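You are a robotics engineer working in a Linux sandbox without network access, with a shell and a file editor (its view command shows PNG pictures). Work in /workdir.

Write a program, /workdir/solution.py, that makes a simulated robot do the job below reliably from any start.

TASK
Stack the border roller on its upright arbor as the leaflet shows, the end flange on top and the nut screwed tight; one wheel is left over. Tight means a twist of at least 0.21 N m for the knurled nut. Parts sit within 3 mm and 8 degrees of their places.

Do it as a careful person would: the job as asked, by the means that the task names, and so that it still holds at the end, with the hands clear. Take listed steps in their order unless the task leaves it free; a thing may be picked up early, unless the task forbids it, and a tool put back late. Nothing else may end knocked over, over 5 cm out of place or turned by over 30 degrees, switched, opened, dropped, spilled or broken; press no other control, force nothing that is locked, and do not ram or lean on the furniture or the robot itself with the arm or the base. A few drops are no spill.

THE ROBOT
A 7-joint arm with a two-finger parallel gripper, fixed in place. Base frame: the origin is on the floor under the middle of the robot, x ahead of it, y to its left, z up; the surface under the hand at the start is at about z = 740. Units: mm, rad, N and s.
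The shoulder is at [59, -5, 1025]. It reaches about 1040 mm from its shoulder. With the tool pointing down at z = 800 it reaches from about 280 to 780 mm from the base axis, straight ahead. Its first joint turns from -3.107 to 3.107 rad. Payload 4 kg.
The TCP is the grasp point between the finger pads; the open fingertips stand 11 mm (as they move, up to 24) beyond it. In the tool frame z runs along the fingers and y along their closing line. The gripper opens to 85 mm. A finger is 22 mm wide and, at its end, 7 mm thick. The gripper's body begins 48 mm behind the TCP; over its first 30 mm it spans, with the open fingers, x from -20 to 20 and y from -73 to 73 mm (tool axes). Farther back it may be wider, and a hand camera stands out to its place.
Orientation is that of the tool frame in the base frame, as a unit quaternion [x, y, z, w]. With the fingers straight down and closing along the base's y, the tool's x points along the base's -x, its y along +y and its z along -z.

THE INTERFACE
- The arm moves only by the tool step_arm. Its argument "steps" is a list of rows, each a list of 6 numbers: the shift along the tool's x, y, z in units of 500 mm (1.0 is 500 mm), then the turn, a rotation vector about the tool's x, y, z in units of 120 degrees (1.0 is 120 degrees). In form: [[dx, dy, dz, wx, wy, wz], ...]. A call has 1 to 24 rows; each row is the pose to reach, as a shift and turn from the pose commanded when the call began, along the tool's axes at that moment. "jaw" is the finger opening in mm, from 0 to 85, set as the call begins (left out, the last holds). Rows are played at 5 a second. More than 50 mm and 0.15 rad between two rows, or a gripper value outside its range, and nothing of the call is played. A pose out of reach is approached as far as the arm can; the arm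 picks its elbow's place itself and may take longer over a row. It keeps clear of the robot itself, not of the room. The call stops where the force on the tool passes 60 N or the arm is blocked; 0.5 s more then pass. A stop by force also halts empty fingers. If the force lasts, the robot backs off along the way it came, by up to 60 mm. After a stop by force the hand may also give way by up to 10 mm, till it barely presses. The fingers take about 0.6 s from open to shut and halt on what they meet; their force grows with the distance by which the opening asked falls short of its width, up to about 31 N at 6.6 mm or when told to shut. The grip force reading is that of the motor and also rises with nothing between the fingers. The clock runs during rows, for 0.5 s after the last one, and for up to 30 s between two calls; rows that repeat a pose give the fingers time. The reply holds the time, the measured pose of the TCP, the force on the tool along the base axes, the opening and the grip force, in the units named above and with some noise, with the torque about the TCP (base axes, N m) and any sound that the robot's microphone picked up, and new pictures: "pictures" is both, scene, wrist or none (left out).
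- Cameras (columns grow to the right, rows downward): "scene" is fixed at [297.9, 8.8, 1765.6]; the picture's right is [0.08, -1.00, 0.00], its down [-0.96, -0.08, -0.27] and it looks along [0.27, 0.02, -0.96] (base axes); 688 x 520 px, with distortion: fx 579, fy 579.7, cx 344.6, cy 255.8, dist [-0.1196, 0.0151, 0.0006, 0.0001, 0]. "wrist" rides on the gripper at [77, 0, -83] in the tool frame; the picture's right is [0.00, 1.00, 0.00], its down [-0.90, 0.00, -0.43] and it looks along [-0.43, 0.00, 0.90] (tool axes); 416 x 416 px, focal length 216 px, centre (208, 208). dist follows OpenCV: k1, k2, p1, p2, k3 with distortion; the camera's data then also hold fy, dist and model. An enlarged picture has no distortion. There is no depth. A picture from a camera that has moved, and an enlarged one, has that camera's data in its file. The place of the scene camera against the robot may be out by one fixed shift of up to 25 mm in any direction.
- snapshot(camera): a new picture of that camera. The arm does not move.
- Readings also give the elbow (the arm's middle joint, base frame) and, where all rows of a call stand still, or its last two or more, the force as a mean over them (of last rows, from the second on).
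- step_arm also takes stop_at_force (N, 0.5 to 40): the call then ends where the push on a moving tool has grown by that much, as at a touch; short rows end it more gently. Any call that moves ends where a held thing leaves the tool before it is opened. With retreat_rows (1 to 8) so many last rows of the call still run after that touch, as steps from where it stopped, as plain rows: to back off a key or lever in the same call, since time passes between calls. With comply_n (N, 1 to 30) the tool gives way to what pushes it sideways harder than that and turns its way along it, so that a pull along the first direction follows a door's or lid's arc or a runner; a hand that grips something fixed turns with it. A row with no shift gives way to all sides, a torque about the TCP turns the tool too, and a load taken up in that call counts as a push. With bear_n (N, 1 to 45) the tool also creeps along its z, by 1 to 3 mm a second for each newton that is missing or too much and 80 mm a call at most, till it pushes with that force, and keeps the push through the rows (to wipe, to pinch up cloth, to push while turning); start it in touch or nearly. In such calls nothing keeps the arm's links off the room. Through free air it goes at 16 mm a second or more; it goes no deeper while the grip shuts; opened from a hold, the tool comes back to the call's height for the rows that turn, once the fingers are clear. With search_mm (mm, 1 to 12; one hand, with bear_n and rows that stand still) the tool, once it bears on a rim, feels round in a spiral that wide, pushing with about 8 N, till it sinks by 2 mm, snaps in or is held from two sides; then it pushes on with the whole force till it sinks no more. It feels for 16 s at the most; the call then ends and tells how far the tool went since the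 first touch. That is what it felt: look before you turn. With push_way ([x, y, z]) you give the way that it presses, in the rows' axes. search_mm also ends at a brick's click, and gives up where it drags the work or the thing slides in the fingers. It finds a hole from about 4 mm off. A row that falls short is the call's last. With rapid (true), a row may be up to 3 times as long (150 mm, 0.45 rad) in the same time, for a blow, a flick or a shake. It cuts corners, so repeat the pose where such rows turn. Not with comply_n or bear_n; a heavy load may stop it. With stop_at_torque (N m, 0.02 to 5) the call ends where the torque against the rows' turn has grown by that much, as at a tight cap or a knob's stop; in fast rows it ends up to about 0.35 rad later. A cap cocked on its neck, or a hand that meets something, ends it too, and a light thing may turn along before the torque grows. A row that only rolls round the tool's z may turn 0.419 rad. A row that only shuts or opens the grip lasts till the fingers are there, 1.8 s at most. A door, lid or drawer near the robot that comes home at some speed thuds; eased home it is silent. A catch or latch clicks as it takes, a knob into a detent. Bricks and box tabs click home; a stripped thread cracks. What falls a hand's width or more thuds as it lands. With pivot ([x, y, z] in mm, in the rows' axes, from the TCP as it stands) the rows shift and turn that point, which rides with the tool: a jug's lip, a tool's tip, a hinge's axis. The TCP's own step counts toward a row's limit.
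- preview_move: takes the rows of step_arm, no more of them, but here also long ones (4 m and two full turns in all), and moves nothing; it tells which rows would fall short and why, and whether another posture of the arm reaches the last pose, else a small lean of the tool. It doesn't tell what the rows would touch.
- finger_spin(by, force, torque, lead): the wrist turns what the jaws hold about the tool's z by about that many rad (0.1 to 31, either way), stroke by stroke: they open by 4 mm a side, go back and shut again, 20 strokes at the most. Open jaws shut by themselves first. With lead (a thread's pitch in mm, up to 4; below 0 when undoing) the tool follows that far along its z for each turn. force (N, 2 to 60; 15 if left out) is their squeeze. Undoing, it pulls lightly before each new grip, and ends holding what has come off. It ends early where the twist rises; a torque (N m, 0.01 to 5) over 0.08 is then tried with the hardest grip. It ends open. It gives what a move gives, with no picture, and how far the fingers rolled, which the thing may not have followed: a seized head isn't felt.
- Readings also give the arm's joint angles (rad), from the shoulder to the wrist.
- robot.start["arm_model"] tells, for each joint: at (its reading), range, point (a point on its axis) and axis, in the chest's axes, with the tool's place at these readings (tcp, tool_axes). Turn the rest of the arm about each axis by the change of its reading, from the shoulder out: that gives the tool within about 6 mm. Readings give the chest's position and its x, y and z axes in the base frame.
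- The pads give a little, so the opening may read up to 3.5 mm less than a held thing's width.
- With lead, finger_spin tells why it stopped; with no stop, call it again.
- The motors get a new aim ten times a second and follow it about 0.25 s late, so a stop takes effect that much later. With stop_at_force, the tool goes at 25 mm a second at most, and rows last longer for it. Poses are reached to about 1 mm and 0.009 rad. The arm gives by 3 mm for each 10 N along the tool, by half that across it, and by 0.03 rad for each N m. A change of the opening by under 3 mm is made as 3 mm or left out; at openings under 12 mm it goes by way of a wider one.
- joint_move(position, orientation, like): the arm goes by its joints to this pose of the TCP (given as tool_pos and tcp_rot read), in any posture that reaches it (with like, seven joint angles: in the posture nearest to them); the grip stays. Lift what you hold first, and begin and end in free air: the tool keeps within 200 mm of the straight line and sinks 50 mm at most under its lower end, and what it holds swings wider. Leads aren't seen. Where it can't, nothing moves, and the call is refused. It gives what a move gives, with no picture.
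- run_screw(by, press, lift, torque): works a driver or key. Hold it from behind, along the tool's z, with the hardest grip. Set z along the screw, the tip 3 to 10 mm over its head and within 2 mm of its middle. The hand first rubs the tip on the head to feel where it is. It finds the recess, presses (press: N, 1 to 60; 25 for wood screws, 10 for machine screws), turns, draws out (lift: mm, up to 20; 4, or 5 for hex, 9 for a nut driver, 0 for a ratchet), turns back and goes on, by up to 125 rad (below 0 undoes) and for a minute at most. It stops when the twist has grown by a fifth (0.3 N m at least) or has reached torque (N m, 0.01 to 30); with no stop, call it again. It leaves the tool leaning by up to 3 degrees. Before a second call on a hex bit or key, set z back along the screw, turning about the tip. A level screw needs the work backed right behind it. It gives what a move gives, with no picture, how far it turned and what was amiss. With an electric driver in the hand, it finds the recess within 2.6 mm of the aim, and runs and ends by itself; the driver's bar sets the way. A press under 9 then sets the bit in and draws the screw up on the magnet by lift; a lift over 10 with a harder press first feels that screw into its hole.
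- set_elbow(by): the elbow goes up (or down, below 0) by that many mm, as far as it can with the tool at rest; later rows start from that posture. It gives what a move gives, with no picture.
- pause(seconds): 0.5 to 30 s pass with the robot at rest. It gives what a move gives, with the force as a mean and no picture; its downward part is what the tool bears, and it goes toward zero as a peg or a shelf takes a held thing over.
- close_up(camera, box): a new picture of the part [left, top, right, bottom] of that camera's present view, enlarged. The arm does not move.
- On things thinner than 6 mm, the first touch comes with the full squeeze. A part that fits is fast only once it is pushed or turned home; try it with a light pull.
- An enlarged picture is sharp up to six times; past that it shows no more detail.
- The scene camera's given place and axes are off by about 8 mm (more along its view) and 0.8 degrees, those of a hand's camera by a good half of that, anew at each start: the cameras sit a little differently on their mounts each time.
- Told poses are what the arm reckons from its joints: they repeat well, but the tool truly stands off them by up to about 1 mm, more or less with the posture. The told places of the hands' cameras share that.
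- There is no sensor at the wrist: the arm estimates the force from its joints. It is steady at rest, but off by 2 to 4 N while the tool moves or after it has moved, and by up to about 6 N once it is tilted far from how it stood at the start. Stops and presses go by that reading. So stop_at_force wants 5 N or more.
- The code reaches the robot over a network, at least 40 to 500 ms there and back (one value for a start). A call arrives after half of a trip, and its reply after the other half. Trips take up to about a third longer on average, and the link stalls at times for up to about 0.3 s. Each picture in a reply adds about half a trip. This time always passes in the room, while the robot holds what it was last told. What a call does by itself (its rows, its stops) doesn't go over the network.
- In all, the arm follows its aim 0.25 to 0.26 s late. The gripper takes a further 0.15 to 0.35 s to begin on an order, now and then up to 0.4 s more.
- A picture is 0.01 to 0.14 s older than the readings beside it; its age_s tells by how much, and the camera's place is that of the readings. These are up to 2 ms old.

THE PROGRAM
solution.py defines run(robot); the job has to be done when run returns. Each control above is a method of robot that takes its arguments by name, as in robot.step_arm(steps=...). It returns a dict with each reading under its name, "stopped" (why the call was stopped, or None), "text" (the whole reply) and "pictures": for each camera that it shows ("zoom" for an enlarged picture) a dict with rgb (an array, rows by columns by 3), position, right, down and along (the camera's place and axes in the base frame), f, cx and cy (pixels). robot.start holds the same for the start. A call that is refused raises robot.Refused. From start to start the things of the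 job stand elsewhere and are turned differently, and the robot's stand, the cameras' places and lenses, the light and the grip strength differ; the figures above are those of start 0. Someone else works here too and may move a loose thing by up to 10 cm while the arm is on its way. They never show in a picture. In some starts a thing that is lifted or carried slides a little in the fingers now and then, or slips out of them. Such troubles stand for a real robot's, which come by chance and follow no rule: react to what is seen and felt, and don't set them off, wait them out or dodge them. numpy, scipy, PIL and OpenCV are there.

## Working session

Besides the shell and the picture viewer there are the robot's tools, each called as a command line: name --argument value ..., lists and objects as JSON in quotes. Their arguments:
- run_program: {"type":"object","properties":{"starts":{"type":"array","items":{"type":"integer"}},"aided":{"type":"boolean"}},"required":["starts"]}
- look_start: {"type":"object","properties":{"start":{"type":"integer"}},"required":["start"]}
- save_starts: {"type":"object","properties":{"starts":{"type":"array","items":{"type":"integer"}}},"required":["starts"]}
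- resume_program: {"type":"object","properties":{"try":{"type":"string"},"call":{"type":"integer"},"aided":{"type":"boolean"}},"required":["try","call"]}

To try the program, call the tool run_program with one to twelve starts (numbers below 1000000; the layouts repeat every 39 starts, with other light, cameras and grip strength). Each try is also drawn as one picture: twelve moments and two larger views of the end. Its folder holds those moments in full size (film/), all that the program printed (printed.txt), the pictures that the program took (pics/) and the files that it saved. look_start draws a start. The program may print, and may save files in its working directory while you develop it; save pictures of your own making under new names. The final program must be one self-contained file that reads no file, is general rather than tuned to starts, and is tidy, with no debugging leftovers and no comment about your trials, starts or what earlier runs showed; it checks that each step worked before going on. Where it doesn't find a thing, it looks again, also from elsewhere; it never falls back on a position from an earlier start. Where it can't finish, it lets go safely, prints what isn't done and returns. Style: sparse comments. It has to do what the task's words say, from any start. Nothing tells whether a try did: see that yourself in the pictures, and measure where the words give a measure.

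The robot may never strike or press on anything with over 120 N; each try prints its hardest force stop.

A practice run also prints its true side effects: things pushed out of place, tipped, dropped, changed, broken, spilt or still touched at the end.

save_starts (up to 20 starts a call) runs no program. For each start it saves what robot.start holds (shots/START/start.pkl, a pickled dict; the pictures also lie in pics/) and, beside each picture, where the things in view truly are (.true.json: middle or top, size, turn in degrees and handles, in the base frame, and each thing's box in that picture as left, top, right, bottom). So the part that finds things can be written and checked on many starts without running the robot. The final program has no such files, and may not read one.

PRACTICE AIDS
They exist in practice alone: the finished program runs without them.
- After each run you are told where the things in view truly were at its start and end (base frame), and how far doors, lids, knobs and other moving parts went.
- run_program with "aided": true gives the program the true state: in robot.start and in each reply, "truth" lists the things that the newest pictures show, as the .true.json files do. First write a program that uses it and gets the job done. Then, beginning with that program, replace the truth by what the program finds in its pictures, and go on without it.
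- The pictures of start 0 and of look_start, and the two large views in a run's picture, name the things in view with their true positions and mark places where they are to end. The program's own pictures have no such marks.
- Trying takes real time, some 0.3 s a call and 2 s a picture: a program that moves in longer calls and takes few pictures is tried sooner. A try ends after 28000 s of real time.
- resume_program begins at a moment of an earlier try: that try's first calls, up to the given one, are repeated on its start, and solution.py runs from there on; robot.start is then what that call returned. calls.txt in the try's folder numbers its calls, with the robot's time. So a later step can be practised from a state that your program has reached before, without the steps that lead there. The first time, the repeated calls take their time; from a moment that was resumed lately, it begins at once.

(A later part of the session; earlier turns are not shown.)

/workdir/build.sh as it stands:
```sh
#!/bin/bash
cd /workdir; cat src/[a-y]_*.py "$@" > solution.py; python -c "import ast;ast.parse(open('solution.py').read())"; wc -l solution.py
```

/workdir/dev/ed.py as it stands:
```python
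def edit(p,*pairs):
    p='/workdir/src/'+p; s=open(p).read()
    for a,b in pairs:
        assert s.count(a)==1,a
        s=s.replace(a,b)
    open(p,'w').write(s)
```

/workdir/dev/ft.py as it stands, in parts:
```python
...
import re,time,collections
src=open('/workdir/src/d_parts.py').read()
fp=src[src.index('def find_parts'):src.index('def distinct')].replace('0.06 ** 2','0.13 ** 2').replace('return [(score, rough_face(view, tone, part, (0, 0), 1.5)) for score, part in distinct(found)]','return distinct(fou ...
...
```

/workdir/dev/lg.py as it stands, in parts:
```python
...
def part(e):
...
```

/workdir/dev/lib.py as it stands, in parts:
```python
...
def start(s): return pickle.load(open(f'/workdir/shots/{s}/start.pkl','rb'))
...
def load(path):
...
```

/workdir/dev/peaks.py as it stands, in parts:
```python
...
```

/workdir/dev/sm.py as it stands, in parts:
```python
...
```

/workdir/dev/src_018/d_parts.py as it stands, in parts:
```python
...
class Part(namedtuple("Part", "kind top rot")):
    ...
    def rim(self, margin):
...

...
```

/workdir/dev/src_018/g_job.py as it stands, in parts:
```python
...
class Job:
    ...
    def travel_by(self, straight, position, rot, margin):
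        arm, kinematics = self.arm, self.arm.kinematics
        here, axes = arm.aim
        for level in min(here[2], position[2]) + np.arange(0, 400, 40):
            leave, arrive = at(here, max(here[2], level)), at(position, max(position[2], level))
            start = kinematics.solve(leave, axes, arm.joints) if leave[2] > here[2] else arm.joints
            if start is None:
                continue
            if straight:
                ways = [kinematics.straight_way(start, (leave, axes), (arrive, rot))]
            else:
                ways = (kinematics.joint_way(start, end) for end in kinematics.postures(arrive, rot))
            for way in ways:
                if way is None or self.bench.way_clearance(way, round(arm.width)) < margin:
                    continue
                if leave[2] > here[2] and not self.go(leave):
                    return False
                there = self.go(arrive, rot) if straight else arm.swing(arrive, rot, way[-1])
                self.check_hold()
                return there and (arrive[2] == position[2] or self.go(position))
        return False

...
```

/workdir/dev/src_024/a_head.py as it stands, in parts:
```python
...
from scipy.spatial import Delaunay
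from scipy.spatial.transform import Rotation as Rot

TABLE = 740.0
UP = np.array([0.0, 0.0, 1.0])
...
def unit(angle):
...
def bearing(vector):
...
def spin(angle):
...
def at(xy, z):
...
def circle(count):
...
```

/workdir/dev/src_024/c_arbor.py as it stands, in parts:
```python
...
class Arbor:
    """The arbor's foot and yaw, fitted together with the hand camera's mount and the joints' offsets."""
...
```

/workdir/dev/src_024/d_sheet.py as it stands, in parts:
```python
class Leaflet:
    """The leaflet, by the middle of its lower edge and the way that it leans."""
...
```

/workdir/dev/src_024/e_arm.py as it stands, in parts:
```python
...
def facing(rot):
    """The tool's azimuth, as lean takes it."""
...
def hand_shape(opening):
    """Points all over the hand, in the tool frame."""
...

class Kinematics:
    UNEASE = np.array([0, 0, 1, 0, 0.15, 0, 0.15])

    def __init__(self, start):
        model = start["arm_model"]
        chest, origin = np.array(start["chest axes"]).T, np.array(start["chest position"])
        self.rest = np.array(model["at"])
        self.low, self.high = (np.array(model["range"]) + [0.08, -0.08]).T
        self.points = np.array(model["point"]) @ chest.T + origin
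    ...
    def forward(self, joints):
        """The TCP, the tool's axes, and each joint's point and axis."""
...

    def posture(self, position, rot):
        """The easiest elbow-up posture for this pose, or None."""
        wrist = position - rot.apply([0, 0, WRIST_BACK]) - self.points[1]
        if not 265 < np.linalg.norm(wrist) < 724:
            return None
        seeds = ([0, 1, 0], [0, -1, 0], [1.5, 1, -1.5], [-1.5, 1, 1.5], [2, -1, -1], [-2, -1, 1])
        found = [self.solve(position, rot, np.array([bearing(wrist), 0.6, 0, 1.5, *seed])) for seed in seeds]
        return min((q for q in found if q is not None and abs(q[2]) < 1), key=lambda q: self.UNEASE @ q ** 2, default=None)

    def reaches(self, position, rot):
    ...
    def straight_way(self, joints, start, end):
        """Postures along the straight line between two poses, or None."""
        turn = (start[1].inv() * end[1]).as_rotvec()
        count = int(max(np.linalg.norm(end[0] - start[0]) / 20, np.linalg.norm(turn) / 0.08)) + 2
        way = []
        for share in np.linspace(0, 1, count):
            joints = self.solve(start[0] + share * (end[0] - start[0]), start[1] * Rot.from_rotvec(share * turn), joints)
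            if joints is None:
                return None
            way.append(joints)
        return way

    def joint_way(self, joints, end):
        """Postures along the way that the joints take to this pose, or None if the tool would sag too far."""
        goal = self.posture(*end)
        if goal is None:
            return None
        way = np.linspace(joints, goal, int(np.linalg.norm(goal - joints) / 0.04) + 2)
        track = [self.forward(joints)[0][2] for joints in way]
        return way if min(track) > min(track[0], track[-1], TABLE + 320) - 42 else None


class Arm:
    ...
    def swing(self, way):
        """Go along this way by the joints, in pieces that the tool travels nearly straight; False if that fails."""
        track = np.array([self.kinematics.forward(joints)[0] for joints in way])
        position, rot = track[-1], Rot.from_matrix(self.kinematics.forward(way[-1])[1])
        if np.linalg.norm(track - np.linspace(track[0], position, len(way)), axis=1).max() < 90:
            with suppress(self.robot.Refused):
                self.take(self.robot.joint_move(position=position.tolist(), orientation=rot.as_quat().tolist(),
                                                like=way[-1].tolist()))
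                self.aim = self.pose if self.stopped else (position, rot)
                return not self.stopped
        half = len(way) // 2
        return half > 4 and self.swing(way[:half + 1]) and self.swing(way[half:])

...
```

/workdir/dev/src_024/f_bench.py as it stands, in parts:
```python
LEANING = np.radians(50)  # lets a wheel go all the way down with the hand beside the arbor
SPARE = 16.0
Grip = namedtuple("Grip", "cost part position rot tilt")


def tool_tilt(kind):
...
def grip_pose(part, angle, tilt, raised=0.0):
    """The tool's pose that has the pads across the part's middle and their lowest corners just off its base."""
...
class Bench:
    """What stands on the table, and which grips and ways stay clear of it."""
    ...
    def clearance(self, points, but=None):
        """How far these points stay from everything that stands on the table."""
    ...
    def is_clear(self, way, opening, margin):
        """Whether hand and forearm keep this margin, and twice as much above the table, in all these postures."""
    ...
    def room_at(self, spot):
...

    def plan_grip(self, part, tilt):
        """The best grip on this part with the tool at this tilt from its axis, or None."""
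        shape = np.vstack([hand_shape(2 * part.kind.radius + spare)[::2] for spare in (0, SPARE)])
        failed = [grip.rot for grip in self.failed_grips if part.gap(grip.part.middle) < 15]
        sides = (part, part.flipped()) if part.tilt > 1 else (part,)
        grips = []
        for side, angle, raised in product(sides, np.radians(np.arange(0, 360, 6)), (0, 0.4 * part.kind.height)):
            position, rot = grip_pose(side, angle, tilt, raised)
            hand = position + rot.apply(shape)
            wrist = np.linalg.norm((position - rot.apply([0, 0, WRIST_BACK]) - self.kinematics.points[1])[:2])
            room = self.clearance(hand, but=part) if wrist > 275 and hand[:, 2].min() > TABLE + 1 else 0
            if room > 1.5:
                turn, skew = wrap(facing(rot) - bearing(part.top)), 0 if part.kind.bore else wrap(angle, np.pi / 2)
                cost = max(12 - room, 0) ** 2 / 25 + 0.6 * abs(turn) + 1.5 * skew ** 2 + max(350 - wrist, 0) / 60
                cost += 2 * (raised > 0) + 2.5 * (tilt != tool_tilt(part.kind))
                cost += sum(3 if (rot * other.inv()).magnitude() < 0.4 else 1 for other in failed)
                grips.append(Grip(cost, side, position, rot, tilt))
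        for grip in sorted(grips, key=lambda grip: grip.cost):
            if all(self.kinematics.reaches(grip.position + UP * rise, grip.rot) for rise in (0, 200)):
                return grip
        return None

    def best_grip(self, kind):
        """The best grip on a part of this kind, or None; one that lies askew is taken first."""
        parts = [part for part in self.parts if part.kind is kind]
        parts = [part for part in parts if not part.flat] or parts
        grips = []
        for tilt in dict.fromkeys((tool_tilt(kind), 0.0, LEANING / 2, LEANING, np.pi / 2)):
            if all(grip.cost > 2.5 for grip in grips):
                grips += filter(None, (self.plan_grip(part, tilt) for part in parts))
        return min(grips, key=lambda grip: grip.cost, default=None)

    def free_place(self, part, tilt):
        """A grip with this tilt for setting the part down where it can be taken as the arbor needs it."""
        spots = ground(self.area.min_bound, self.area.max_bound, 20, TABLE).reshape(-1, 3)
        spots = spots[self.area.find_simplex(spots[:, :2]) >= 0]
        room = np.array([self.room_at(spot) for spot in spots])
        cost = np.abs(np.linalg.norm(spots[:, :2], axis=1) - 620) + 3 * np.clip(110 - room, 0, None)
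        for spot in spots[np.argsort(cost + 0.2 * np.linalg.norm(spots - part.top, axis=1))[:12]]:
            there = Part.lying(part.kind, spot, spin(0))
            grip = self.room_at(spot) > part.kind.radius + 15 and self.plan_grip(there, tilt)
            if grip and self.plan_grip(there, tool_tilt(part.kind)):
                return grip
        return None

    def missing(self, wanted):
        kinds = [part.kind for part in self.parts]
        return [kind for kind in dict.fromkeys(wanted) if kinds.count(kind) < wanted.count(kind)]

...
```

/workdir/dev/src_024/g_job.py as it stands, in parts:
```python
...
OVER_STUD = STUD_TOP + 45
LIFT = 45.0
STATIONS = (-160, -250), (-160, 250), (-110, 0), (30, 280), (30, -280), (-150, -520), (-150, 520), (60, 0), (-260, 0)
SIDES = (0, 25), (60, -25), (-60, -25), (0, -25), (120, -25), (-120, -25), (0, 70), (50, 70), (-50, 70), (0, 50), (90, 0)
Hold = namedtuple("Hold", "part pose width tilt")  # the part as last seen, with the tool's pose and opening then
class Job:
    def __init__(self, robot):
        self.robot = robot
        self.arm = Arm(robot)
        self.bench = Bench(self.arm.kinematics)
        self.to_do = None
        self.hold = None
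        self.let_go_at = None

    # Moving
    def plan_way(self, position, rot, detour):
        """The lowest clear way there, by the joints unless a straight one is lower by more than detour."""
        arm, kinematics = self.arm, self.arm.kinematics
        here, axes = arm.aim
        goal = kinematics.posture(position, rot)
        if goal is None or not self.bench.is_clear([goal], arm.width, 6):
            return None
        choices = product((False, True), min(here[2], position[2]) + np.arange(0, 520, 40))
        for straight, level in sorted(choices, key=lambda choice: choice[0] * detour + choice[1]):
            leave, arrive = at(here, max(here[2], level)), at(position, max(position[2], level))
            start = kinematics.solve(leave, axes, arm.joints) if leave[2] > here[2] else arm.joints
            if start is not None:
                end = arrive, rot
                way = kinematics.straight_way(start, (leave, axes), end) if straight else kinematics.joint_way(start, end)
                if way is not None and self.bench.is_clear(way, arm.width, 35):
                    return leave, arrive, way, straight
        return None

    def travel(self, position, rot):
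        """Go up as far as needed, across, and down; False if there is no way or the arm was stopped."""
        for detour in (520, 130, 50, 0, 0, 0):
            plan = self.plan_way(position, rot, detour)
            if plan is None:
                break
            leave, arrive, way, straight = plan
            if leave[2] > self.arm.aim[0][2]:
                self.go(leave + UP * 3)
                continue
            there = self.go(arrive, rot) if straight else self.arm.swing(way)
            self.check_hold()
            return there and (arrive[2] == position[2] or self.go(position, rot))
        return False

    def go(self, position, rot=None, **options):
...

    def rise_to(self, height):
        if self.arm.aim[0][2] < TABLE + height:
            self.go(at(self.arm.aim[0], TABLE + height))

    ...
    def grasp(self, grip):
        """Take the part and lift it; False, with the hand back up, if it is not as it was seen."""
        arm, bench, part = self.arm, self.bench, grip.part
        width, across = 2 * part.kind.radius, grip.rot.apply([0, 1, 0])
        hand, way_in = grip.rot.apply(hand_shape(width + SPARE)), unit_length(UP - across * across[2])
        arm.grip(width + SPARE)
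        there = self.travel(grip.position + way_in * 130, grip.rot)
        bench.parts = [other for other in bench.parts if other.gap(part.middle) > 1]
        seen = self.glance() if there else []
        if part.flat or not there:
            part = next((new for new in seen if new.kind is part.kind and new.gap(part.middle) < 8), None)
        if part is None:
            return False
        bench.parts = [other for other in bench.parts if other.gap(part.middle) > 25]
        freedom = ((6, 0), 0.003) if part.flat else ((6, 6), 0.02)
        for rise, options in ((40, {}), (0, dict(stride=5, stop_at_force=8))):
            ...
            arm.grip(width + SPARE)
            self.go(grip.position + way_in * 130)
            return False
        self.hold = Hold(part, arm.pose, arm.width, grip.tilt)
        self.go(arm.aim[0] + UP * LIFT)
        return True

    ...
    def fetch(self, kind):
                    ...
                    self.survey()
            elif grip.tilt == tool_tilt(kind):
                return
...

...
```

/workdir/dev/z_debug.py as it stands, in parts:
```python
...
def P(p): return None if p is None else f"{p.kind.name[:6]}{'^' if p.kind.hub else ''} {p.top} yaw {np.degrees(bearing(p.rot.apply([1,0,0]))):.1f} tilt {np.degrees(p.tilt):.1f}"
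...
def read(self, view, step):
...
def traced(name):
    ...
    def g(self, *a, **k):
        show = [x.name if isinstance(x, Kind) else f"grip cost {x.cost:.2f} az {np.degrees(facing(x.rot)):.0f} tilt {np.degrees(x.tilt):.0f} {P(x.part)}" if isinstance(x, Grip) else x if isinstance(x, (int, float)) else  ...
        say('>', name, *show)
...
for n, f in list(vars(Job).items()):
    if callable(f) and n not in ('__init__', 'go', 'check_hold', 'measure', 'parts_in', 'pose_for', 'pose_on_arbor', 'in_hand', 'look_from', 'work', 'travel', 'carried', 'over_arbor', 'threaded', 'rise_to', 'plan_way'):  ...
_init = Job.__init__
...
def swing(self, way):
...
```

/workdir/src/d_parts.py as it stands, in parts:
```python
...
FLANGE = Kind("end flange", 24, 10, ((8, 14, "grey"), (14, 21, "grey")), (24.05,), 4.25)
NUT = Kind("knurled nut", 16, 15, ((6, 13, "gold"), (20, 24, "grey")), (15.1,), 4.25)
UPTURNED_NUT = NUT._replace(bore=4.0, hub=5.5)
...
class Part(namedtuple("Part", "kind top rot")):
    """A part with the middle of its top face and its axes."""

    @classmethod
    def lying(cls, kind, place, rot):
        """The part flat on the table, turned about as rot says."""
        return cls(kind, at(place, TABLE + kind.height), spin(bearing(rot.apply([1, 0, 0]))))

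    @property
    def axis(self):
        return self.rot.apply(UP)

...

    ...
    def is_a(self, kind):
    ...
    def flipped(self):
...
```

```bash
cd /workdir/dev && rm -f ../trace.txt; pgrep -f reposes | wc -l; cat > e1.py <<'E'
from ed import edit
edit('e_arm.py',
('''    def posture(self, position, rot):''','''    def unease(self, joints):
        return self.UNEASE @ joints ** 2

    def track(self, way):
        return np.array([self.forward(joints)[0] for joints in way])

    def posture(self, position, rot):'''),
("key=lambda q: self.UNEASE @ q ** 2, default","key=self.unease, default"),
('''        way = []
        for share in np.linspace(0, 1, count):
''','''        way = [joints]
        for share in np.linspace(0, 1, count)[1:]:
'''),
("            way.append(joints)\n","            way.extend(between(way[-1], joints)[1:])\n"),
('''        way = np.linspace(joints, goal, int(np.linalg.norm(goal - joints) / 0.04) + 2)
        track = [self.forward(joints)[0][2] for joints in way]
        return way if min(track) > min(track[0], track[-1], TABLE + 320) - 42 else None
''','''        way = between(joints, goal)
        heights = self.track(way)[:, 2]
        return way if heights.min() > min(heights[0], heights[-1], TABLE + 320) - 42 else None
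'''),
('''class Kinematics:''','''def between(start, end):
    return np.linspace(start, end, int(np.linalg.norm(end - start) / 0.04) + 2)


class Kinematics:'''),
('''in pieces that the tool travels nearly straight; False if that fails."""
        track = np.array([self.kinematics.forward(joints)[0] for joints in way])
''','''in as many pieces as it takes to keep to it; False if that fails."""
        track, direct = self.kinematics.track(way), self.kinematics.track(np.linspace(way[0], way[-1], len(way)))
'''),
('''        if np.linalg.norm(track - np.linspace(track[0], position, len(way)), axis=1).max() < 90:
''','''        bulge = np.linalg.norm(direct - np.linspace(track[0], position, len(way)), axis=1).max()
        if bulge < 90 and cdist(direct, track).min(1).max() < 15:
'''),
("return half > 4 and","return half > 1 and"))
edit('a_head.py',("from scipy.spatial.transform","from scipy.spatial.distance import cdist\nfrom scipy.spatial.transform"))
edit('f_bench.py',
('''SPARE = 16.0
Grip = namedtuple("Grip", "cost part position rot tilt")
''','''SPARE, LIFT = 16.0, 45.0
SIDE_ENTRIES = np.vstack([at(circle(16) * distance, 60) for distance in (80, 140, 200, 260)])
Grip = namedtuple("Grip", "cost part position rot tilt side_entry", defaults=[None])
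'''),
('''        sides = (part, part.flipped()) if part.tilt > 1 else (part,)
        grips = []
        for side, angle, raised in product(sides, np.radians(np.arange(0, 360, 6)), (0, 0.4 * part.kind.height)):
            position, rot = grip_pose(side, angle, tilt, raised)
''','''        itself = next((other for other in self.parts if np.allclose(other.middle, part.middle)), None)
        grips = []
        for angle, raised in product(np.radians(np.arange(0, 360, 6)), (0, 0.4 * part.kind.height)):
            position, rot = grip_pose(part, angle, tilt, raised)
'''),
("self.clearance(hand, but=part)","self.clearance(hand, but=itself)"),
("(tilt != tool_tilt(part.kind))","(tilt != tool_tilt(part.kind)) + 8 * (part.kind is UPTURNED_NUT)"),
('''                grips.append(Grip(cost, side, position, rot, tilt))
        for grip in sorted(grips, key=lambda grip: grip.cost):
            if all(self.kinematics.reaches(grip.position + UP * rise, grip.rot) for rise in (0, 200)):
                return grip
''','''                grips.append(Grip(cost, part, position, rot, tilt))
        grips.sort(key=lambda grip: grip.cost)
        for grip in grips:
            if self.reaches(grip, np.outer([0, 200], UP)):
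                return grip
        for grip in grips:
            for entry in SIDE_ENTRIES if self.reaches(grip, np.outer([0, LIFT], UP)) else ():
                way = grip.position + np.linspace(UP * 40, entry, 12)[:, None] + grip.rot.apply(shape)
                if self.clearance(way.reshape(-1, 3), but=itself) > 4 and self.reaches(grip, entry + np.outer([0, 160], UP)):
                    return grip._replace(cost=grip.cost + 4, side_entry=grip.position + entry)
'''),
('''    def plan_grip(self''','''    def reaches(self, grip, shifts):
        return all(self.kinematics.reaches(grip.position + shift, grip.rot) for shift in shifts)

    def plan_grip(self'''),
("if part.kind is kind]","if part.is_a(kind)]"),
('''if not part.flat] or parts
''','''if not part.flat] or parts
        parts += [part.flipped() for part in parts if part.tilt > 1]
'''),
("0.0, LEANING / 2,","0.0, LEANING / 4, LEANING / 2,"),
("where it can be taken as the arbor needs it.","where it can be taken better; the nut turns over by its rim."),
('''            grip = self.room_at(spot) > part.kind.radius + 15 and self.plan_grip(there, tilt)
            if grip and self.plan_grip(there, tool_tilt(part.kind)):
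''','''            again = there, tool_tilt(part.kind)
            if part.kind is UPTURNED_NUT and tilt == LEANING:
                there = Part.on_rim(part.kind, spot, bearing(spot) + np.pi / 2)
                again = there.flipped(), LEANING
            grip = self.room_at(spot) > part.kind.radius + 15 and self.plan_grip(there, tilt)
            if grip and grip.side_entry is None and self.plan_grip(*again):
'''),
('''        kinds = [part.kind for part in self.parts]
''',''),("kinds.count(kind) <","sum(part.is_a(kind) for part in self.parts) <"))
edit('d_parts.py',
('''    @property
    def axis(self):''','''    @classmethod
    def on_rim(cls, kind, place, azimuth):
        """The part standing on the table, its top facing towards azimuth."""
        top = at(place, TABLE + kind.radius) + unit(azimuth) * kind.height / 2
        return cls(kind, top, spin(azimuth) * Rot.from_euler("y", np.pi / 2))

    @property
    def axis(self):'''))
edit('g_job.py',
("LIFT = 45.0\n",""),
("        self.let_go_at = None\n","        self.let_go_at = self.way_out = None\n"),
('''        for straight, level in sorted(choices, key=lambda choice: choice[0] * detour + choice[1]):
''','''        best, least = None, np.inf
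        for cost, straight, level in sorted((straight * detour + level, straight, level) for straight, level in choices):
            if cost >= least:
                break
'''),
('''            if start is not None:
                end = arrive, rot
                way = kinematics.straight_way(start, (leave, axes), end) if straight else kinematics.joint_way(start, end)
                if way is not None and self.bench.is_clear(way, arm.width, 35):
                    return leave, arrive, way, straight
        return None
''','''            if start is None:
                continue
            end = arrive, rot
            way = kinematics.straight_way(start, (leave, axes), end) if straight else kinematics.joint_way(start, end)
            if way is not None and self.hold:  # parts are carried low
                cost += 3 * max(kinematics.track(way)[:, 2].max() - max(leave[2], arrive[2]), 0)
                cost += 100 * straight * max(kinematics.unease(way[-1]) - kinematics.unease(goal), 0)
            if way is not None and cost < least and self.bench.is_clear(way, arm.width, 35):
                best, least = (leave, arrive, way), cost
        return best
'''),
('''        for detour in (520, 130, 50, 0, 0, 0):
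''','''        self.back_out()
        for detour in (60, 50, 30, 0, 0, 0) if self.hold else (520, 130, 50, 0, 0, 0):
'''),
("leave, arrive, way, straight = plan","leave, arrive, way = plan"),
("there = self.go(arrive, rot) if straight else self.arm.swing(way)","there = self.arm.swing(way)"),
('''    def rise_to(self''','''    def back_out(self):
        """Leave a spot that can't be left upwards."""
        if self.way_out is not None:
            self.go(self.way_out, stride=25)
            self.way_out = None

    def rise_to(self'''),
('''        there = self.travel(grip.position + way_in * 130, grip.rot)
''','''        from_above = grip.side_entry is None
        entry = grip.position + way_in * 130 if from_above else grip.side_entry
        there = self.travel(entry, grip.rot)
'''),
("if part.flat or not there:","if (part.flat and from_above) or not there:"),
('''            self.go(grip.position + way_in * 130)
            return False
        self.hold = Hold(part, arm.pose, arm.width, grip.tilt)
        self.go(arm.aim[0] + UP * LIFT)
''','''            if arm.aim[0][2] < grip.position[2] + 25:
                self.go(grip.position + way_in * 40)
            self.go(entry)
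            return False
        self.hold, self.way_out = Hold(part, arm.pose, arm.width, grip.tilt), grip.side_entry
        self.go(arm.aim[0] + UP * LIFT)
        self.back_out()
'''),
("elif grip.tilt == tool_tilt(kind):","elif grip.part.kind is kind and grip.tilt == tool_tilt(kind):"))
s=open('z_debug.py').read().replace("'rise_to', 'plan_way')","'rise_to', 'plan_way', 'back_out')").replace('''{P(x.part)}" if''','''{P(x.part)} {x.side_entry}" if''')
open('z_debug.py','w').write(s)
E
python e1.py; cd .. && ./build.sh dev/z_debug.py && python -m py_compile solution.py; grep -n "arbor \[\|leaflet#" runs/024_start27/trace.txt | cut -c1-200; grep -n "parts \[" runs/024_start27/trace.txt | tail -2 | cut -c1-400
```

```text
3
1493 solution.py
9:  leaflet#1 0.7255476 (array([872.56,  36.08, 740.  ]), np.float64(16.18224021902359))
48:  arbor [700.16  -0.61 740.16] -0.07883947595464273 [ 0.08 -2.04 -8.62  0.   -0.    0.  ] [ 0.   -0.02  0.06 -0.02  0.03  0.08 -0.01] 0.054061993939950426
467:  parts ['knurle [542.66 -78.36 755.  ] yaw 0.0 tilt 0.0', 'end fl [765.03 -42.46 750.  ] yaw 0.0 tilt 0.0', 'dot wh [660.7  224.58 762.  ] yaw 5.0 tilt 0.0']
485:  parts ['knurle [543.23 -79.49 755.  ] yaw 0.0 tilt 0.0', 'end fl [765.76 -42.28 750.  ] yaw 0.0 tilt 0.0', 'dot wh [660.57 225.79 762.  ] yaw 5.0 tilt 0.0']
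```

```bash
cd /workdir/dev && cat reposes.txt; cat > t2.py <<'E'
from lib import *
import time
b=Bench(Kinematics(start(27))); b.arbor=Arbor(700.16,-0.61,0); b.leaflet=Leaflet(872.56,36.08,np.radians(16.2)); b.stack_top=164
b.area=Delaunay(np.array([[400,-400],[400,400],[800,300],[800,-300.]]))
def G(g): return g and f"cost {g.cost:.1f} az {np.degrees(facing(g.rot)):.0f} tilt {np.degrees(g.tilt):.0f} hub {g.part.kind.hub} {g.position} {g.side_entry} z {g.rot.apply(UP)}"
for k,xy in ((FLANGE,(765,-42.5)),(FLANGE,(765,0)),(NUT,(757,0)),(NUT,(757,-30)),(FLANGE,(790,20)),(UPTURNED_NUT,(348,360)),(UPTURNED_NUT,(700,-85)),(UPTURNED_NUT,(640,0))):
    b.parts=[Part.lying(k,xy,spin(0))]; t=time.time(); g=b.best_grip(NUT if k.hub else k); print(k.name,xy,G(g),round(time.time()-t,1))
p=b.parts.pop(); g=b.free_place(p,LEANING); print(G(g)); b.parts=[g.part]; print(G(b.best_grip(NUT)))
E
python t2.py
```

```text
end flange (765, -42.5) None 2.1
end flange (765, 0) None 0.1
knurled nut (757, 0) None 0.1
knurled nut (757, -30) None 0.1
end flange (790, 20) None 1.0
knurled nut (348, 360) cost 8.5 az -0 tilt 50 hub 5.5 [338.25 360.   765.38] None z [ 0.77 -0.   -0.64] 0.5
knurled nut (700, -85) cost 10.5 az 84 tilt 50 hub 5.5 [698.98 -94.7  765.38] None z [ 0.08  0.76 -0.64] 0.7
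knurled nut (640, 0) cost 8.4 az -0 tilt 50 hub 5.5 [630.25   0.   765.38] None z [ 0.77 -0.   -0.64] 0.2
cost 8.9 az 69 tilt 50 hub 5.5 [ 587.3  -203.64  765.7 ] None z [-0.3  -0.57 -0.76]
cost 3.4 az 249 tilt 50 hub 0 [ 572.   -238.23  765.7 ] None z [ 0.3   0.57 -0.76]
```

```bash
cd /workdir/dev && cat > t3.py <<'E'
exec(open('t2.py').read().split('for k,xy')[0])
for k,xy in ((FLANGE,(765,-42.5)),(FLANGE,(765,0)),(NUT,(757,0)),(NUT,(757,-30))):
  p=Part.lying(k,xy,spin(0)); b.parts=[p]; print(k.name,xy)
  shape = np.vstack([hand_shape(2 * k.radius + spare)[::2] for spare in (0, SPARE)])
  for tilt in (-25,-12,0,12,25,50):
    for raised in (0,0.4*k.height):
      o=[]
      for a in range(0,360,6):
        pos,rot=grip_pose(p,np.radians(a),np.radians(tilt),raised); r=b.clearance(pos+rot.apply(shape),p)
        if r>-1.5: o.append(f"{a}:{r:.0f}/"+str(max([h for h in (-1,0,20,45,80,130,200) if h<0 or b.kinematics.reaches(pos+UP*h,rot)])))
      if o: print('  ',tilt,raised,' '.join(o[:14]))
E
python t3.py
```

```text
end flange (765, -42.5)
   -25 0 0:9/-1 6:6/-1 12:2/-1 18:-1/-1 324:0/-1 330:0/-1 336:0/-1 342:3/-1 348:6/-1 354:9/-1
   -25 4.0 0:9/-1 6:6/-1 12:2/-1 18:0/-1 324:1/-1 330:4/-1 336:4/-1 342:4/-1 348:6/-1 354:9/-1
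   -12 0 0:12/-1 6:9/-1 12:5/-1 18:1/-1 318:-1/-1 324:1/-1 330:1/-1 336:2/-1 342:4/-1 348:7/-1 354:10/-1
   -12 4.0 0:12/-1 6:9/-1 12:5/-1 18:1/-1 24:1/-1 318:-1/-1 324:2/-1 330:5/-1 336:5/-1 342:5/-1 348:7/-1 354:10/-1
   0 0 0:-1/80 6:3/80 12:6/80 18:-0/80 192:-1/80 198:-1/80
   0 4.0 0:-1/80 6:3/80 12:6/80 18:-0/80 192:3/80 198:-0/80
   12 0 192:3/-1 198:5/-1 204:3/-1
   12 4.0 192:3/-1 198:8/-1 204:3/-1
   25 0 156:-1/-1 162:-1/-1 186:1/-1 192:4/-1 198:9/-1 204:6/-1 210:3/-1 216:-1/-1
   25 4.0 156:-1/-1 162:-1/-1 186:1/-1 192:4/-1 198:9/-1 204:6/-1 210:3/-1 216:-1/-1
   50 0 138:1/-1 144:3/-1 150:3/-1 156:3/-1
   50 4.0 126:0/-1 132:1/-1 138:1/-1 144:4/-1 150:5/-1 156:5/-1
end flange (765, 0)
   -25 0 0:9/-1 6:6/-1 12:2/-1 18:-1/-1 324:-1/-1 330:0/-1 336:0/-1 342:1/-1 348:4/-1 354:8/-1
   -25 4.0 0:9/-1 6:6/-1 12:2/-1 18:0/-1 318:-0/-1 324:1/-1 330:3/-1 336:4/-1 342:4/-1 348:4/-1 354:8/-1
   -12 0 0:3/-1 6:3/-1 12:2/-1 18:0/-1 318:1/-1 324:1/-1 330:1/-1 336:1/-1 342:2/-1 348:4/-1 354:4/-1
   -12 4.0 0:3/-1 6:3/-1 12:2/-1 18:0/-1 24:-1/-1 318:2/-1 324:1/-1 330:1/-1 336:1/-1 342:2/-1 348:4/-1 354:4/-1
   50 0 138:1/-1 144:2/-1 150:4/-1
   50 4.0 132:-1/-1 138:1/-1 144:4/-1 150:5/-1
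knurled nut (757, 0)
   -25 0 0:1/-1 6:-1/-1 330:-1/-1 336:1/-1 342:2/-1 348:2/-1 354:2/-1
   -25 6.0 0:2/-1 6:2/-1 12:2/-1 18:1/-1 24:-1/-1 30:-1/-1 324:-1/-1 330:2/-1 336:4/-1 342:5/-1 348:5/-1 354:3/-1
   50 0 144:-1/-1 150:1/-1 156:0/-1
   50 6.0 144:-1/-1 150:1/-1 156:3/-1
knurled nut (757, -30)
   -25 0 0:1/-1 6:-1/-1 348:1/-1 354:2/-1
   -25 6.0 0:2/-1 6:2/-1 12:2/-1 18:-1/-1 324:-1/-1 330:-1/-1 336:0/-1 342:0/-1 348:1/-1 354:3/-1
   -12 0 0:-1/-1 6:-1/-1 342:-1/-1 348:1/-1 354:-1/-1
   -12 6.0 0:-1/-1 6:-1/-1 12:0/-1 18:2/-1 24:-1/-1 312:-1/-1 318:-0/-1 324:1/-1 330:1/-1 336:1/-1 342:1/-1 348:1/-1 354:-1/-1
   12 0 204:-1/-1
   12 6.0 204:-1/-1
   25 0 204:-1/-1
   25 6.0 102:-1/-1 204:-1/-1
   50 0 150:1/-1 156:1/-1
   50 6.0 102:-0/-1 108:2/-1 114:-0/-1 138:-0/-1 144:1/-1 150:1/-1 156:4/-1
```

```bash
cd /workdir/dev && cat > e1.py <<'E'
from ed import edit
edit('f_bench.py',
('''SIDE_ENTRIES = np.vstack([at(circle(16) * distance, 60) for distance in (80, 140, 200, 260)])
''',''),
('''        for grip in grips:
            if self.reaches(grip, np.outer([0, 200], UP)):
                return grip
        for grip in grips:
            for entry in SIDE_ENTRIES if self.reaches(grip, np.outer([0, LIFT], UP)) else ():
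                way = grip.position + np.linspace(UP * 40, entry, 12)[:, None] + grip.rot.apply(shape)
                if self.clearance(way.reshape(-1, 3), but=itself) > 4 and self.reaches(grip, entry + np.outer([0, 160], UP)):
                    return grip._replace(cost=grip.cost + 4, side_entry=grip.position + entry)
        return None
''','''        for grip in grips:
            if self.reaches(grip.position, grip.rot, 200):
                return grip
        for grip in grips:
            entry = self.reaches(grip.position, grip.rot, LIFT) and self.side_entry(grip, shape)
            if entry:
                return grip._replace(cost=grip.cost + 4, side_entry=entry)
        return None

    def side_entry(self, grip, shape):
        """For a grip at the end of the arm's reach: a pose leaning outwards from which the way in is clear, or None."""
        outwards = np.cross(unit(bearing(grip.position)), UP)
        for distance, turn, direction in product((40, 80, 140), (0.15, 0.3), circle(12)):
            way = [(grip.position + UP * 40 + share * at(distance * direction, 160),
                    Rot.from_rotvec(share * turn * outwards) * grip.rot) for share in np.linspace(0, 1, 13)]
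            if self.clearance(np.vstack([position + rot.apply(shape) for position, rot in way])) > 2.5:
                if self.reaches(*way[-1], 100) and all(self.kinematics.reaches(*pose) for pose in way[3:-1:3]):
                    return way[-1]
        return None
'''),
('''    def reaches(self, grip, shifts):
        return all(self.kinematics.reaches(grip.position + shift, grip.rot) for shift in shifts)
''','''    def reaches(self, position, rot, rise):
        return self.kinematics.reaches(position + UP * rise, rot) and self.kinematics.reaches(position, rot)
'''))
edit('g_job.py',
("self.go(self.way_out, stride=25)","self.go(*self.way_out, stride=25)"),
('''        from_above = grip.side_entry is None
        entry = grip.position + way_in * 130 if from_above else grip.side_entry
        there = self.travel(entry, grip.rot)
''','''        entry = grip.side_entry or (grip.position + way_in * 130, grip.rot)
        there = self.travel(*entry)
'''),
("if (part.flat and from_above) or not there:","if part.flat or not there:"),
("self.go(entry)","self.go(*entry)"))
edit('f_bench.py',("grip.side_entry is None and","not grip.side_entry and"))
s=open('z_debug.py').read().replace("{x.side_entry}","{x.side_entry and x.side_entry[0]}")
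open('z_debug.py','w').write(s)
E
python e1.py; sed -i 's/{g.side_entry}/{g.side_entry and (g.side_entry[0],g.side_entry[1].apply(UP))}/' t2.py; python t2.py; cat reposes.txt
```

```text
end flange (765, -42.5) cost 8.1 az 12 tilt 0 hub 0 [765.   -42.5  763.24] (array([793.28, -14.22, 963.24]), array([ 0.3 , -0.02, -0.96])) z [ 0. -0. -1.] 0.5
end flange (765, 0) None 0.1
knurled nut (757, 0) None 0.1
knurled nut (757, -30) None 0.1
end flange (790, 20) cost 9.9 az 48 tilt 12 hub 0 [788.76  18.62 765.12] (array([827.39,  28.97, 965.12]), array([ 0.43,  0.17, -0.89])) z [ 0.14  0.16 -0.98] 0.5
knurled nut (348, 360) cost 8.5 az -0 tilt 50 hub 5.5 [338.25 360.   765.38] None z [ 0.77 -0.   -0.64] 0.5
knurled nut (700, -85) cost 10.5 az 84 tilt 50 hub 5.5 [698.98 -94.7  765.38] None z [ 0.08  0.76 -0.64] 0.7
knurled nut (640, 0) cost 8.4 az -0 tilt 50 hub 5.5 [630.25   0.   765.38] None z [ 0.77 -0.   -0.64] 0.2
cost 8.9 az 69 tilt 50 hub 5.5 [ 587.3  -203.64  765.7 ] None z [-0.3  -0.57 -0.76]
cost 3.4 az 249 tilt 50 hub 0 [ 572.   -238.23  765.7 ] None z [ 0.3   0.57 -0.76]
110 99
021_start1 98 stripe 0.88 OK [554.76 312.01 760.83] 36.3 -> 0.88 (0, array([555.96, 311.13, 762.43]), 36.3)
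021_start1 103 spacer 0.47 OK [611.61 -23.78 751.33] 83.9 -> 0.46 (0, array([609.68, -27.51, 755.66]), 86.0)
021_start1 108 spacer 0.62 OK [ 638.59 -154.35  761.12] 89.8 -> 0.66 (0, array([ 637.31, -155.62,  762.62]), 89.1)
021_start1 166 knurle 0.49 NONE [568.81 138.83 764.1 ] 88.9 -> 0.57 (5.5, array([575.28, 133.92, 757.73]), 87.7)
021_start6 75 knurle 0.88 OK [ 648.72 -289.38  750.54] 1.1 -> 0.73 (0, array([ 649.44, -289.26,  749.96]), 5.2)
021_start6 80 stripe 0.68 OK [ 657.29 -175.5   753.65] 88.4 -> 0.75 (0, array([ 652.41, -174.2 ,  745.96]), 4.0)
024_start29 90 stripe 0.98 OK [578.29 366.27 744.1 ] 1.8 -> 1.10 (0, array([578.29, 366.15, 746.13]), 2.6)
024_start29 126 knurle 0.40 NONE [344.23 363.73 749.1 ] 34.5 -> 0.63 (5.5, array([348.12, 360.34, 748.39]), 2.9)
024_start29 142 knurle 0.40 NONE [344.41 363.59 749.49] 35.0 -> 0.61 (5.5, array([348.06, 360.25, 748.32]), 1.5)
024_start29 157 knurle 0.41 NONE [344.16 363.58 749.48] 35.9 -> 0.62 (5.5, array([348.17, 360.2 , 748.42]), 2.6)
024_start29 175 knurle 0.40 NONE [341.94 366.88 750.12] 38.0 -> 0.62 (5.5, array([346.12, 363.58, 748.47]), 2.2)
```

```bash
cd /workdir && ./build.sh dev/z_debug.py && python -m py_compile solution.py
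```

```text
1501 solution.py
```

run_program --starts '[20,27,29]'

```text
start 20: the program ran to its end; ended at 729 s after 339 calls; force stops 0; side effects: none; picture: runs/025_start20/film.png
truly, at the start (base frame, mm): stripe wheel middle [191.0, -546.0, 746.0], turned -39.0 degrees; zigzag wheel middle [547.0, -551.0, 751.0], turned 168.0 degrees; spacer wheel middle [116.0, -714.0, 746.0], turned -171.0 degrees; diamond wheel middle [266.0, -342.0, 755.0], turned -41.0 degrees; spacer wheel middle [644.0, -325.0, 746.0], turned -22.0 degrees; zigzag wheel middle [31.0, -568.0, 751.0], turned -164.0 degrees; stripe wheel middle [441.0, -468.0, 746.0], turned -5.0 degrees; end flange middle [271.0, -503.0, 745.0], turned 100.0 degrees; knurled nut middle [118.0, -504.0, 747.0], turned -175.0 degrees; dot wheel middle [484.0, -378.0, 751.0], turned -130.0 degrees
truly, at the end (base frame, mm): stripe wheel middle [354.0, -565.0, 786.0], turned -45.0 degrees; zigzag wheel middle [354.0, -566.0, 879.0], turned 133.0 degrees; diamond wheel middle [354.0, -566.0, 842.0], turned 43.0 degrees; zigzag wheel middle [353.0, -566.0, 804.0], turned -136.0 degrees; stripe wheel middle [354.0, -566.0, 896.0], turned 43.0 degrees; end flange middle [353.0, -565.0, 908.0], turned 91.0 degrees; knurled nut middle [354.0, -566.0, 920.0], turned 152.0 degrees; dot wheel middle [484.0, -378.0, 751.0], turned -130.0 degrees; leaflet middle [591.0, -763.0, 873.0], turned -141.0 degrees

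start 27: the program ran to its end; ended at 704 s after 323 calls; force stops 0; side effects: none; picture: runs/025_start27/film.png
truly, at the start (base frame, mm): stripe wheel middle [667.0, -159.0, 746.0], turned -24.0 degrees; zigzag wheel middle [749.0, 249.0, 751.0], turned -126.0 degrees; spacer wheel middle [729.0, -370.0, 746.0], turned -78.0 degrees; diamond wheel middle [540.0, 72.0, 755.0], turned -129.0 degrees; spacer wheel middle [528.0, 240.0, 746.0], turned 148.0 degrees; zigzag wheel middle [529.0, -160.0, 751.0], turned 95.0 degrees; stripe wheel middle [769.0, 117.0, 746.0], turned 148.0 degrees; end flange middle [764.0, -43.0, 745.0], turned 35.0 degrees; knurled nut middle [542.0, -80.0, 747.0], turned 58.0 degrees
truly, at the end (base frame, mm): stripe wheel middle [700.0, 0.0, 786.0], turned 1.0 degrees; zigzag wheel middle [700.0, 0.0, 804.0], turned 179.0 degrees; diamond wheel middle [700.0, 0.0, 842.0], turned -90.0 degrees; zigzag wheel middle [700.0, 0.0, 879.0], turned 89.0 degrees; stripe wheel middle [700.0, 0.0, 897.0], turned 178.0 degrees; end flange middle [700.0, 0.0, 908.0], turned 4.0 degrees; knurled nut middle [700.0, 0.0, 920.0], turned 26.0 degrees; leaflet middle [975.0, 65.0, 873.0], turned -74.0 degrees; dot wheel middle [660.0, 225.0, 751.0], turned -85.0 degrees

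start 29: the program ran to its end; ended at 729 s after 350 calls; force stops 0; side effects: none; picture: runs/025_start29/film.png
truly, at the start (base frame, mm): stripe wheel middle [623.0, 321.0, 746.0], turned 123.0 degrees; zigzag wheel middle [263.0, 720.0, 751.0], turned -61.0 degrees; spacer wheel middle [637.0, 229.0, 746.0], turned -26.0 degrees; diamond wheel middle [311.0, 483.0, 755.0], turned 163.0 degrees; spacer wheel middle [183.0, 571.0, 746.0], turned 80.0 degrees; zigzag wheel middle [470.0, 230.0, 751.0], turned -149.0 degrees; stripe wheel middle [428.0, 641.0, 746.0], turned 61.0 degrees; end flange middle [573.0, 460.0, 745.0], turned 121.0 degrees; knurled nut middle [382.0, 252.0, 747.0], turned -170.0 degrees
truly, at the end (base frame, mm): stripe wheel middle [424.0, 495.0, 896.0], turned 133.0 degrees; zigzag wheel middle [424.0, 495.0, 804.0], turned -44.0 degrees; diamond wheel middle [424.0, 495.0, 842.0], turned 134.0 degrees; zigzag wheel middle [424.0, 495.0, 879.0], turned -47.0 degrees; stripe wheel middle [424.0, 495.0, 786.0], turned 46.0 degrees; end flange middle [424.0, 495.0, 908.0], turned 123.0 degrees; knurled nut middle [424.0, 495.0, 920.0], turned 148.0 degrees; leaflet middle [527.0, 778.0, 873.0], turned -44.0 degrees; dot wheel middle [237.0, 626.0, 751.0], turned -40.0 degrees
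```

```bash
cd /workdir/dev && python sm.py 025 8; python peaks.py 025; python - <<'E'
import json
T=json.load(open('/workdir/shots/27/pics/000_scene.true.json'))
for t in T['things'][:12]: print({k:v for k,v in t.items() if k!='box'})
E
ls /workdir/shots | wc -l
```

```text
== 025_start20
  271 spacer  t=318.4 [ 346. -561.8 919.2] w=41.6 F=[-2.4 0.3 -0.3] the force on the tool changed
  274 spacer  t=321.3 [ 346. -561.6 917.3] w=42.0 F=[-1.7 0.2 -0.6] the force on the tool changed
  277 spacer  t=324.3 [ 346.1 -561.8 914.6] w=42.0 F=[-0.9 -0.3 -1.5] the force on the tool changed
== 025_start27
  357 end fl > set_down
== 025_start29
  385 end fl  t=385.7 [566.7 455.3 809.2] w=35.6 F=[-3.4 0.8 0.2] the held thing left the tool
  387 end fl < LOST in fetch
  392 end fl > survey
  410 end fl > inspect 
27 [260.  272.  306.5 325.2 344.4 386. ]
[(386, 29, 'zigzag'), (348, 20, 'diamon'), (336, 29, 'spacer'), (318, 27, 'spacer'), (314, 29, 'zigzag'), (314, 20, 'spacer'), (312, 20, 'stripe'), (301, 20, 'zigzag'), (298, 20, 'zigzag'), (286, 27, 'stripe'), (286, 27, 'spacer'), (274, 27, 'stripe'), (273, 27, 'end fl'), (272, 29, 'spacer'), (271, 29, 'stripe'), (271, 20, 'end fl'), (270, 29, 'diamon'), (265, 27, 'knurle'), (263, 27, 'diamon'), (262, 29, 'knurle'), (262, 20, 'knurle'), (261, 29, 'end fl'), (261, 20, 'spacer'), (260, 27, 'zigzag'), (260, 20, 'stripe')]
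{'name': 'stripe wheel', 'centre': [667.0, -159.0, 746.0], 'size': [56.0, 56.0, 13.0], 'yaw': -24.0, 'tilt': 0, 'foot_top_z': [740.0, 753.0]}
{'name': 'zigzag wheel', 'centre': [749.0, 249.0, 751.0], 'size': [56.0, 56.0, 22.0], 'yaw': -126.0, 'tilt': 0, 'foot_top_z': [740.0, 762.0]}
{'name': 'spacer wheel', 'centre': [729.0, -370.0, 746.0], 'size': [42.0, 42.0, 12.0], 'yaw': -78.0, 'tilt': 0, 'foot_top_z': [740.0, 752.0]}
{'name': 'diamond wheel', 'centre': [540.0, 72.0, 755.0], 'size': [56.0, 56.0, 30.0], 'yaw': -129.0, 'tilt': 0, 'foot_top_z': [740.0, 770.0]}
{'name': 'spacer wheel', 'centre': [528.0, 240.0, 746.0], 'size': [42.0, 42.0, 12.0], 'yaw': 148.0, 'tilt': 0, 'foot_top_z': [740.0, 752.0]}
{'name': 'zigzag wheel', 'centre': [529.0, -160.0, 751.0], 'size': [56.0, 56.0, 22.0], 'yaw': 95.0, 'tilt': 0, 'foot_top_z': [740.0, 762.0]}
{'name': 'stripe wheel', 'centre': [769.0, 117.0, 746.0], 'size': [56.0, 56.0, 13.0], 'yaw': 148.0, 'tilt': 0, 'foot_top_z': [740.0, 753.0]}
{'name': 'end flange', 'centre': [764.0, -43.0, 745.0], 'size': [48.0, 48.0, 10.0], 'yaw': 35.0, 'tilt': 0, 'foot_top_z': [740.0, 750.0]}
{'name': 'knurled nut', 'centre': [542.0, -80.0, 747.0], 'size': [32.0, 32.0, 15.0], 'yaw': 58.0, 'tilt': 0, 'foot_top_z': [740.0, 755.0]}
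40
```

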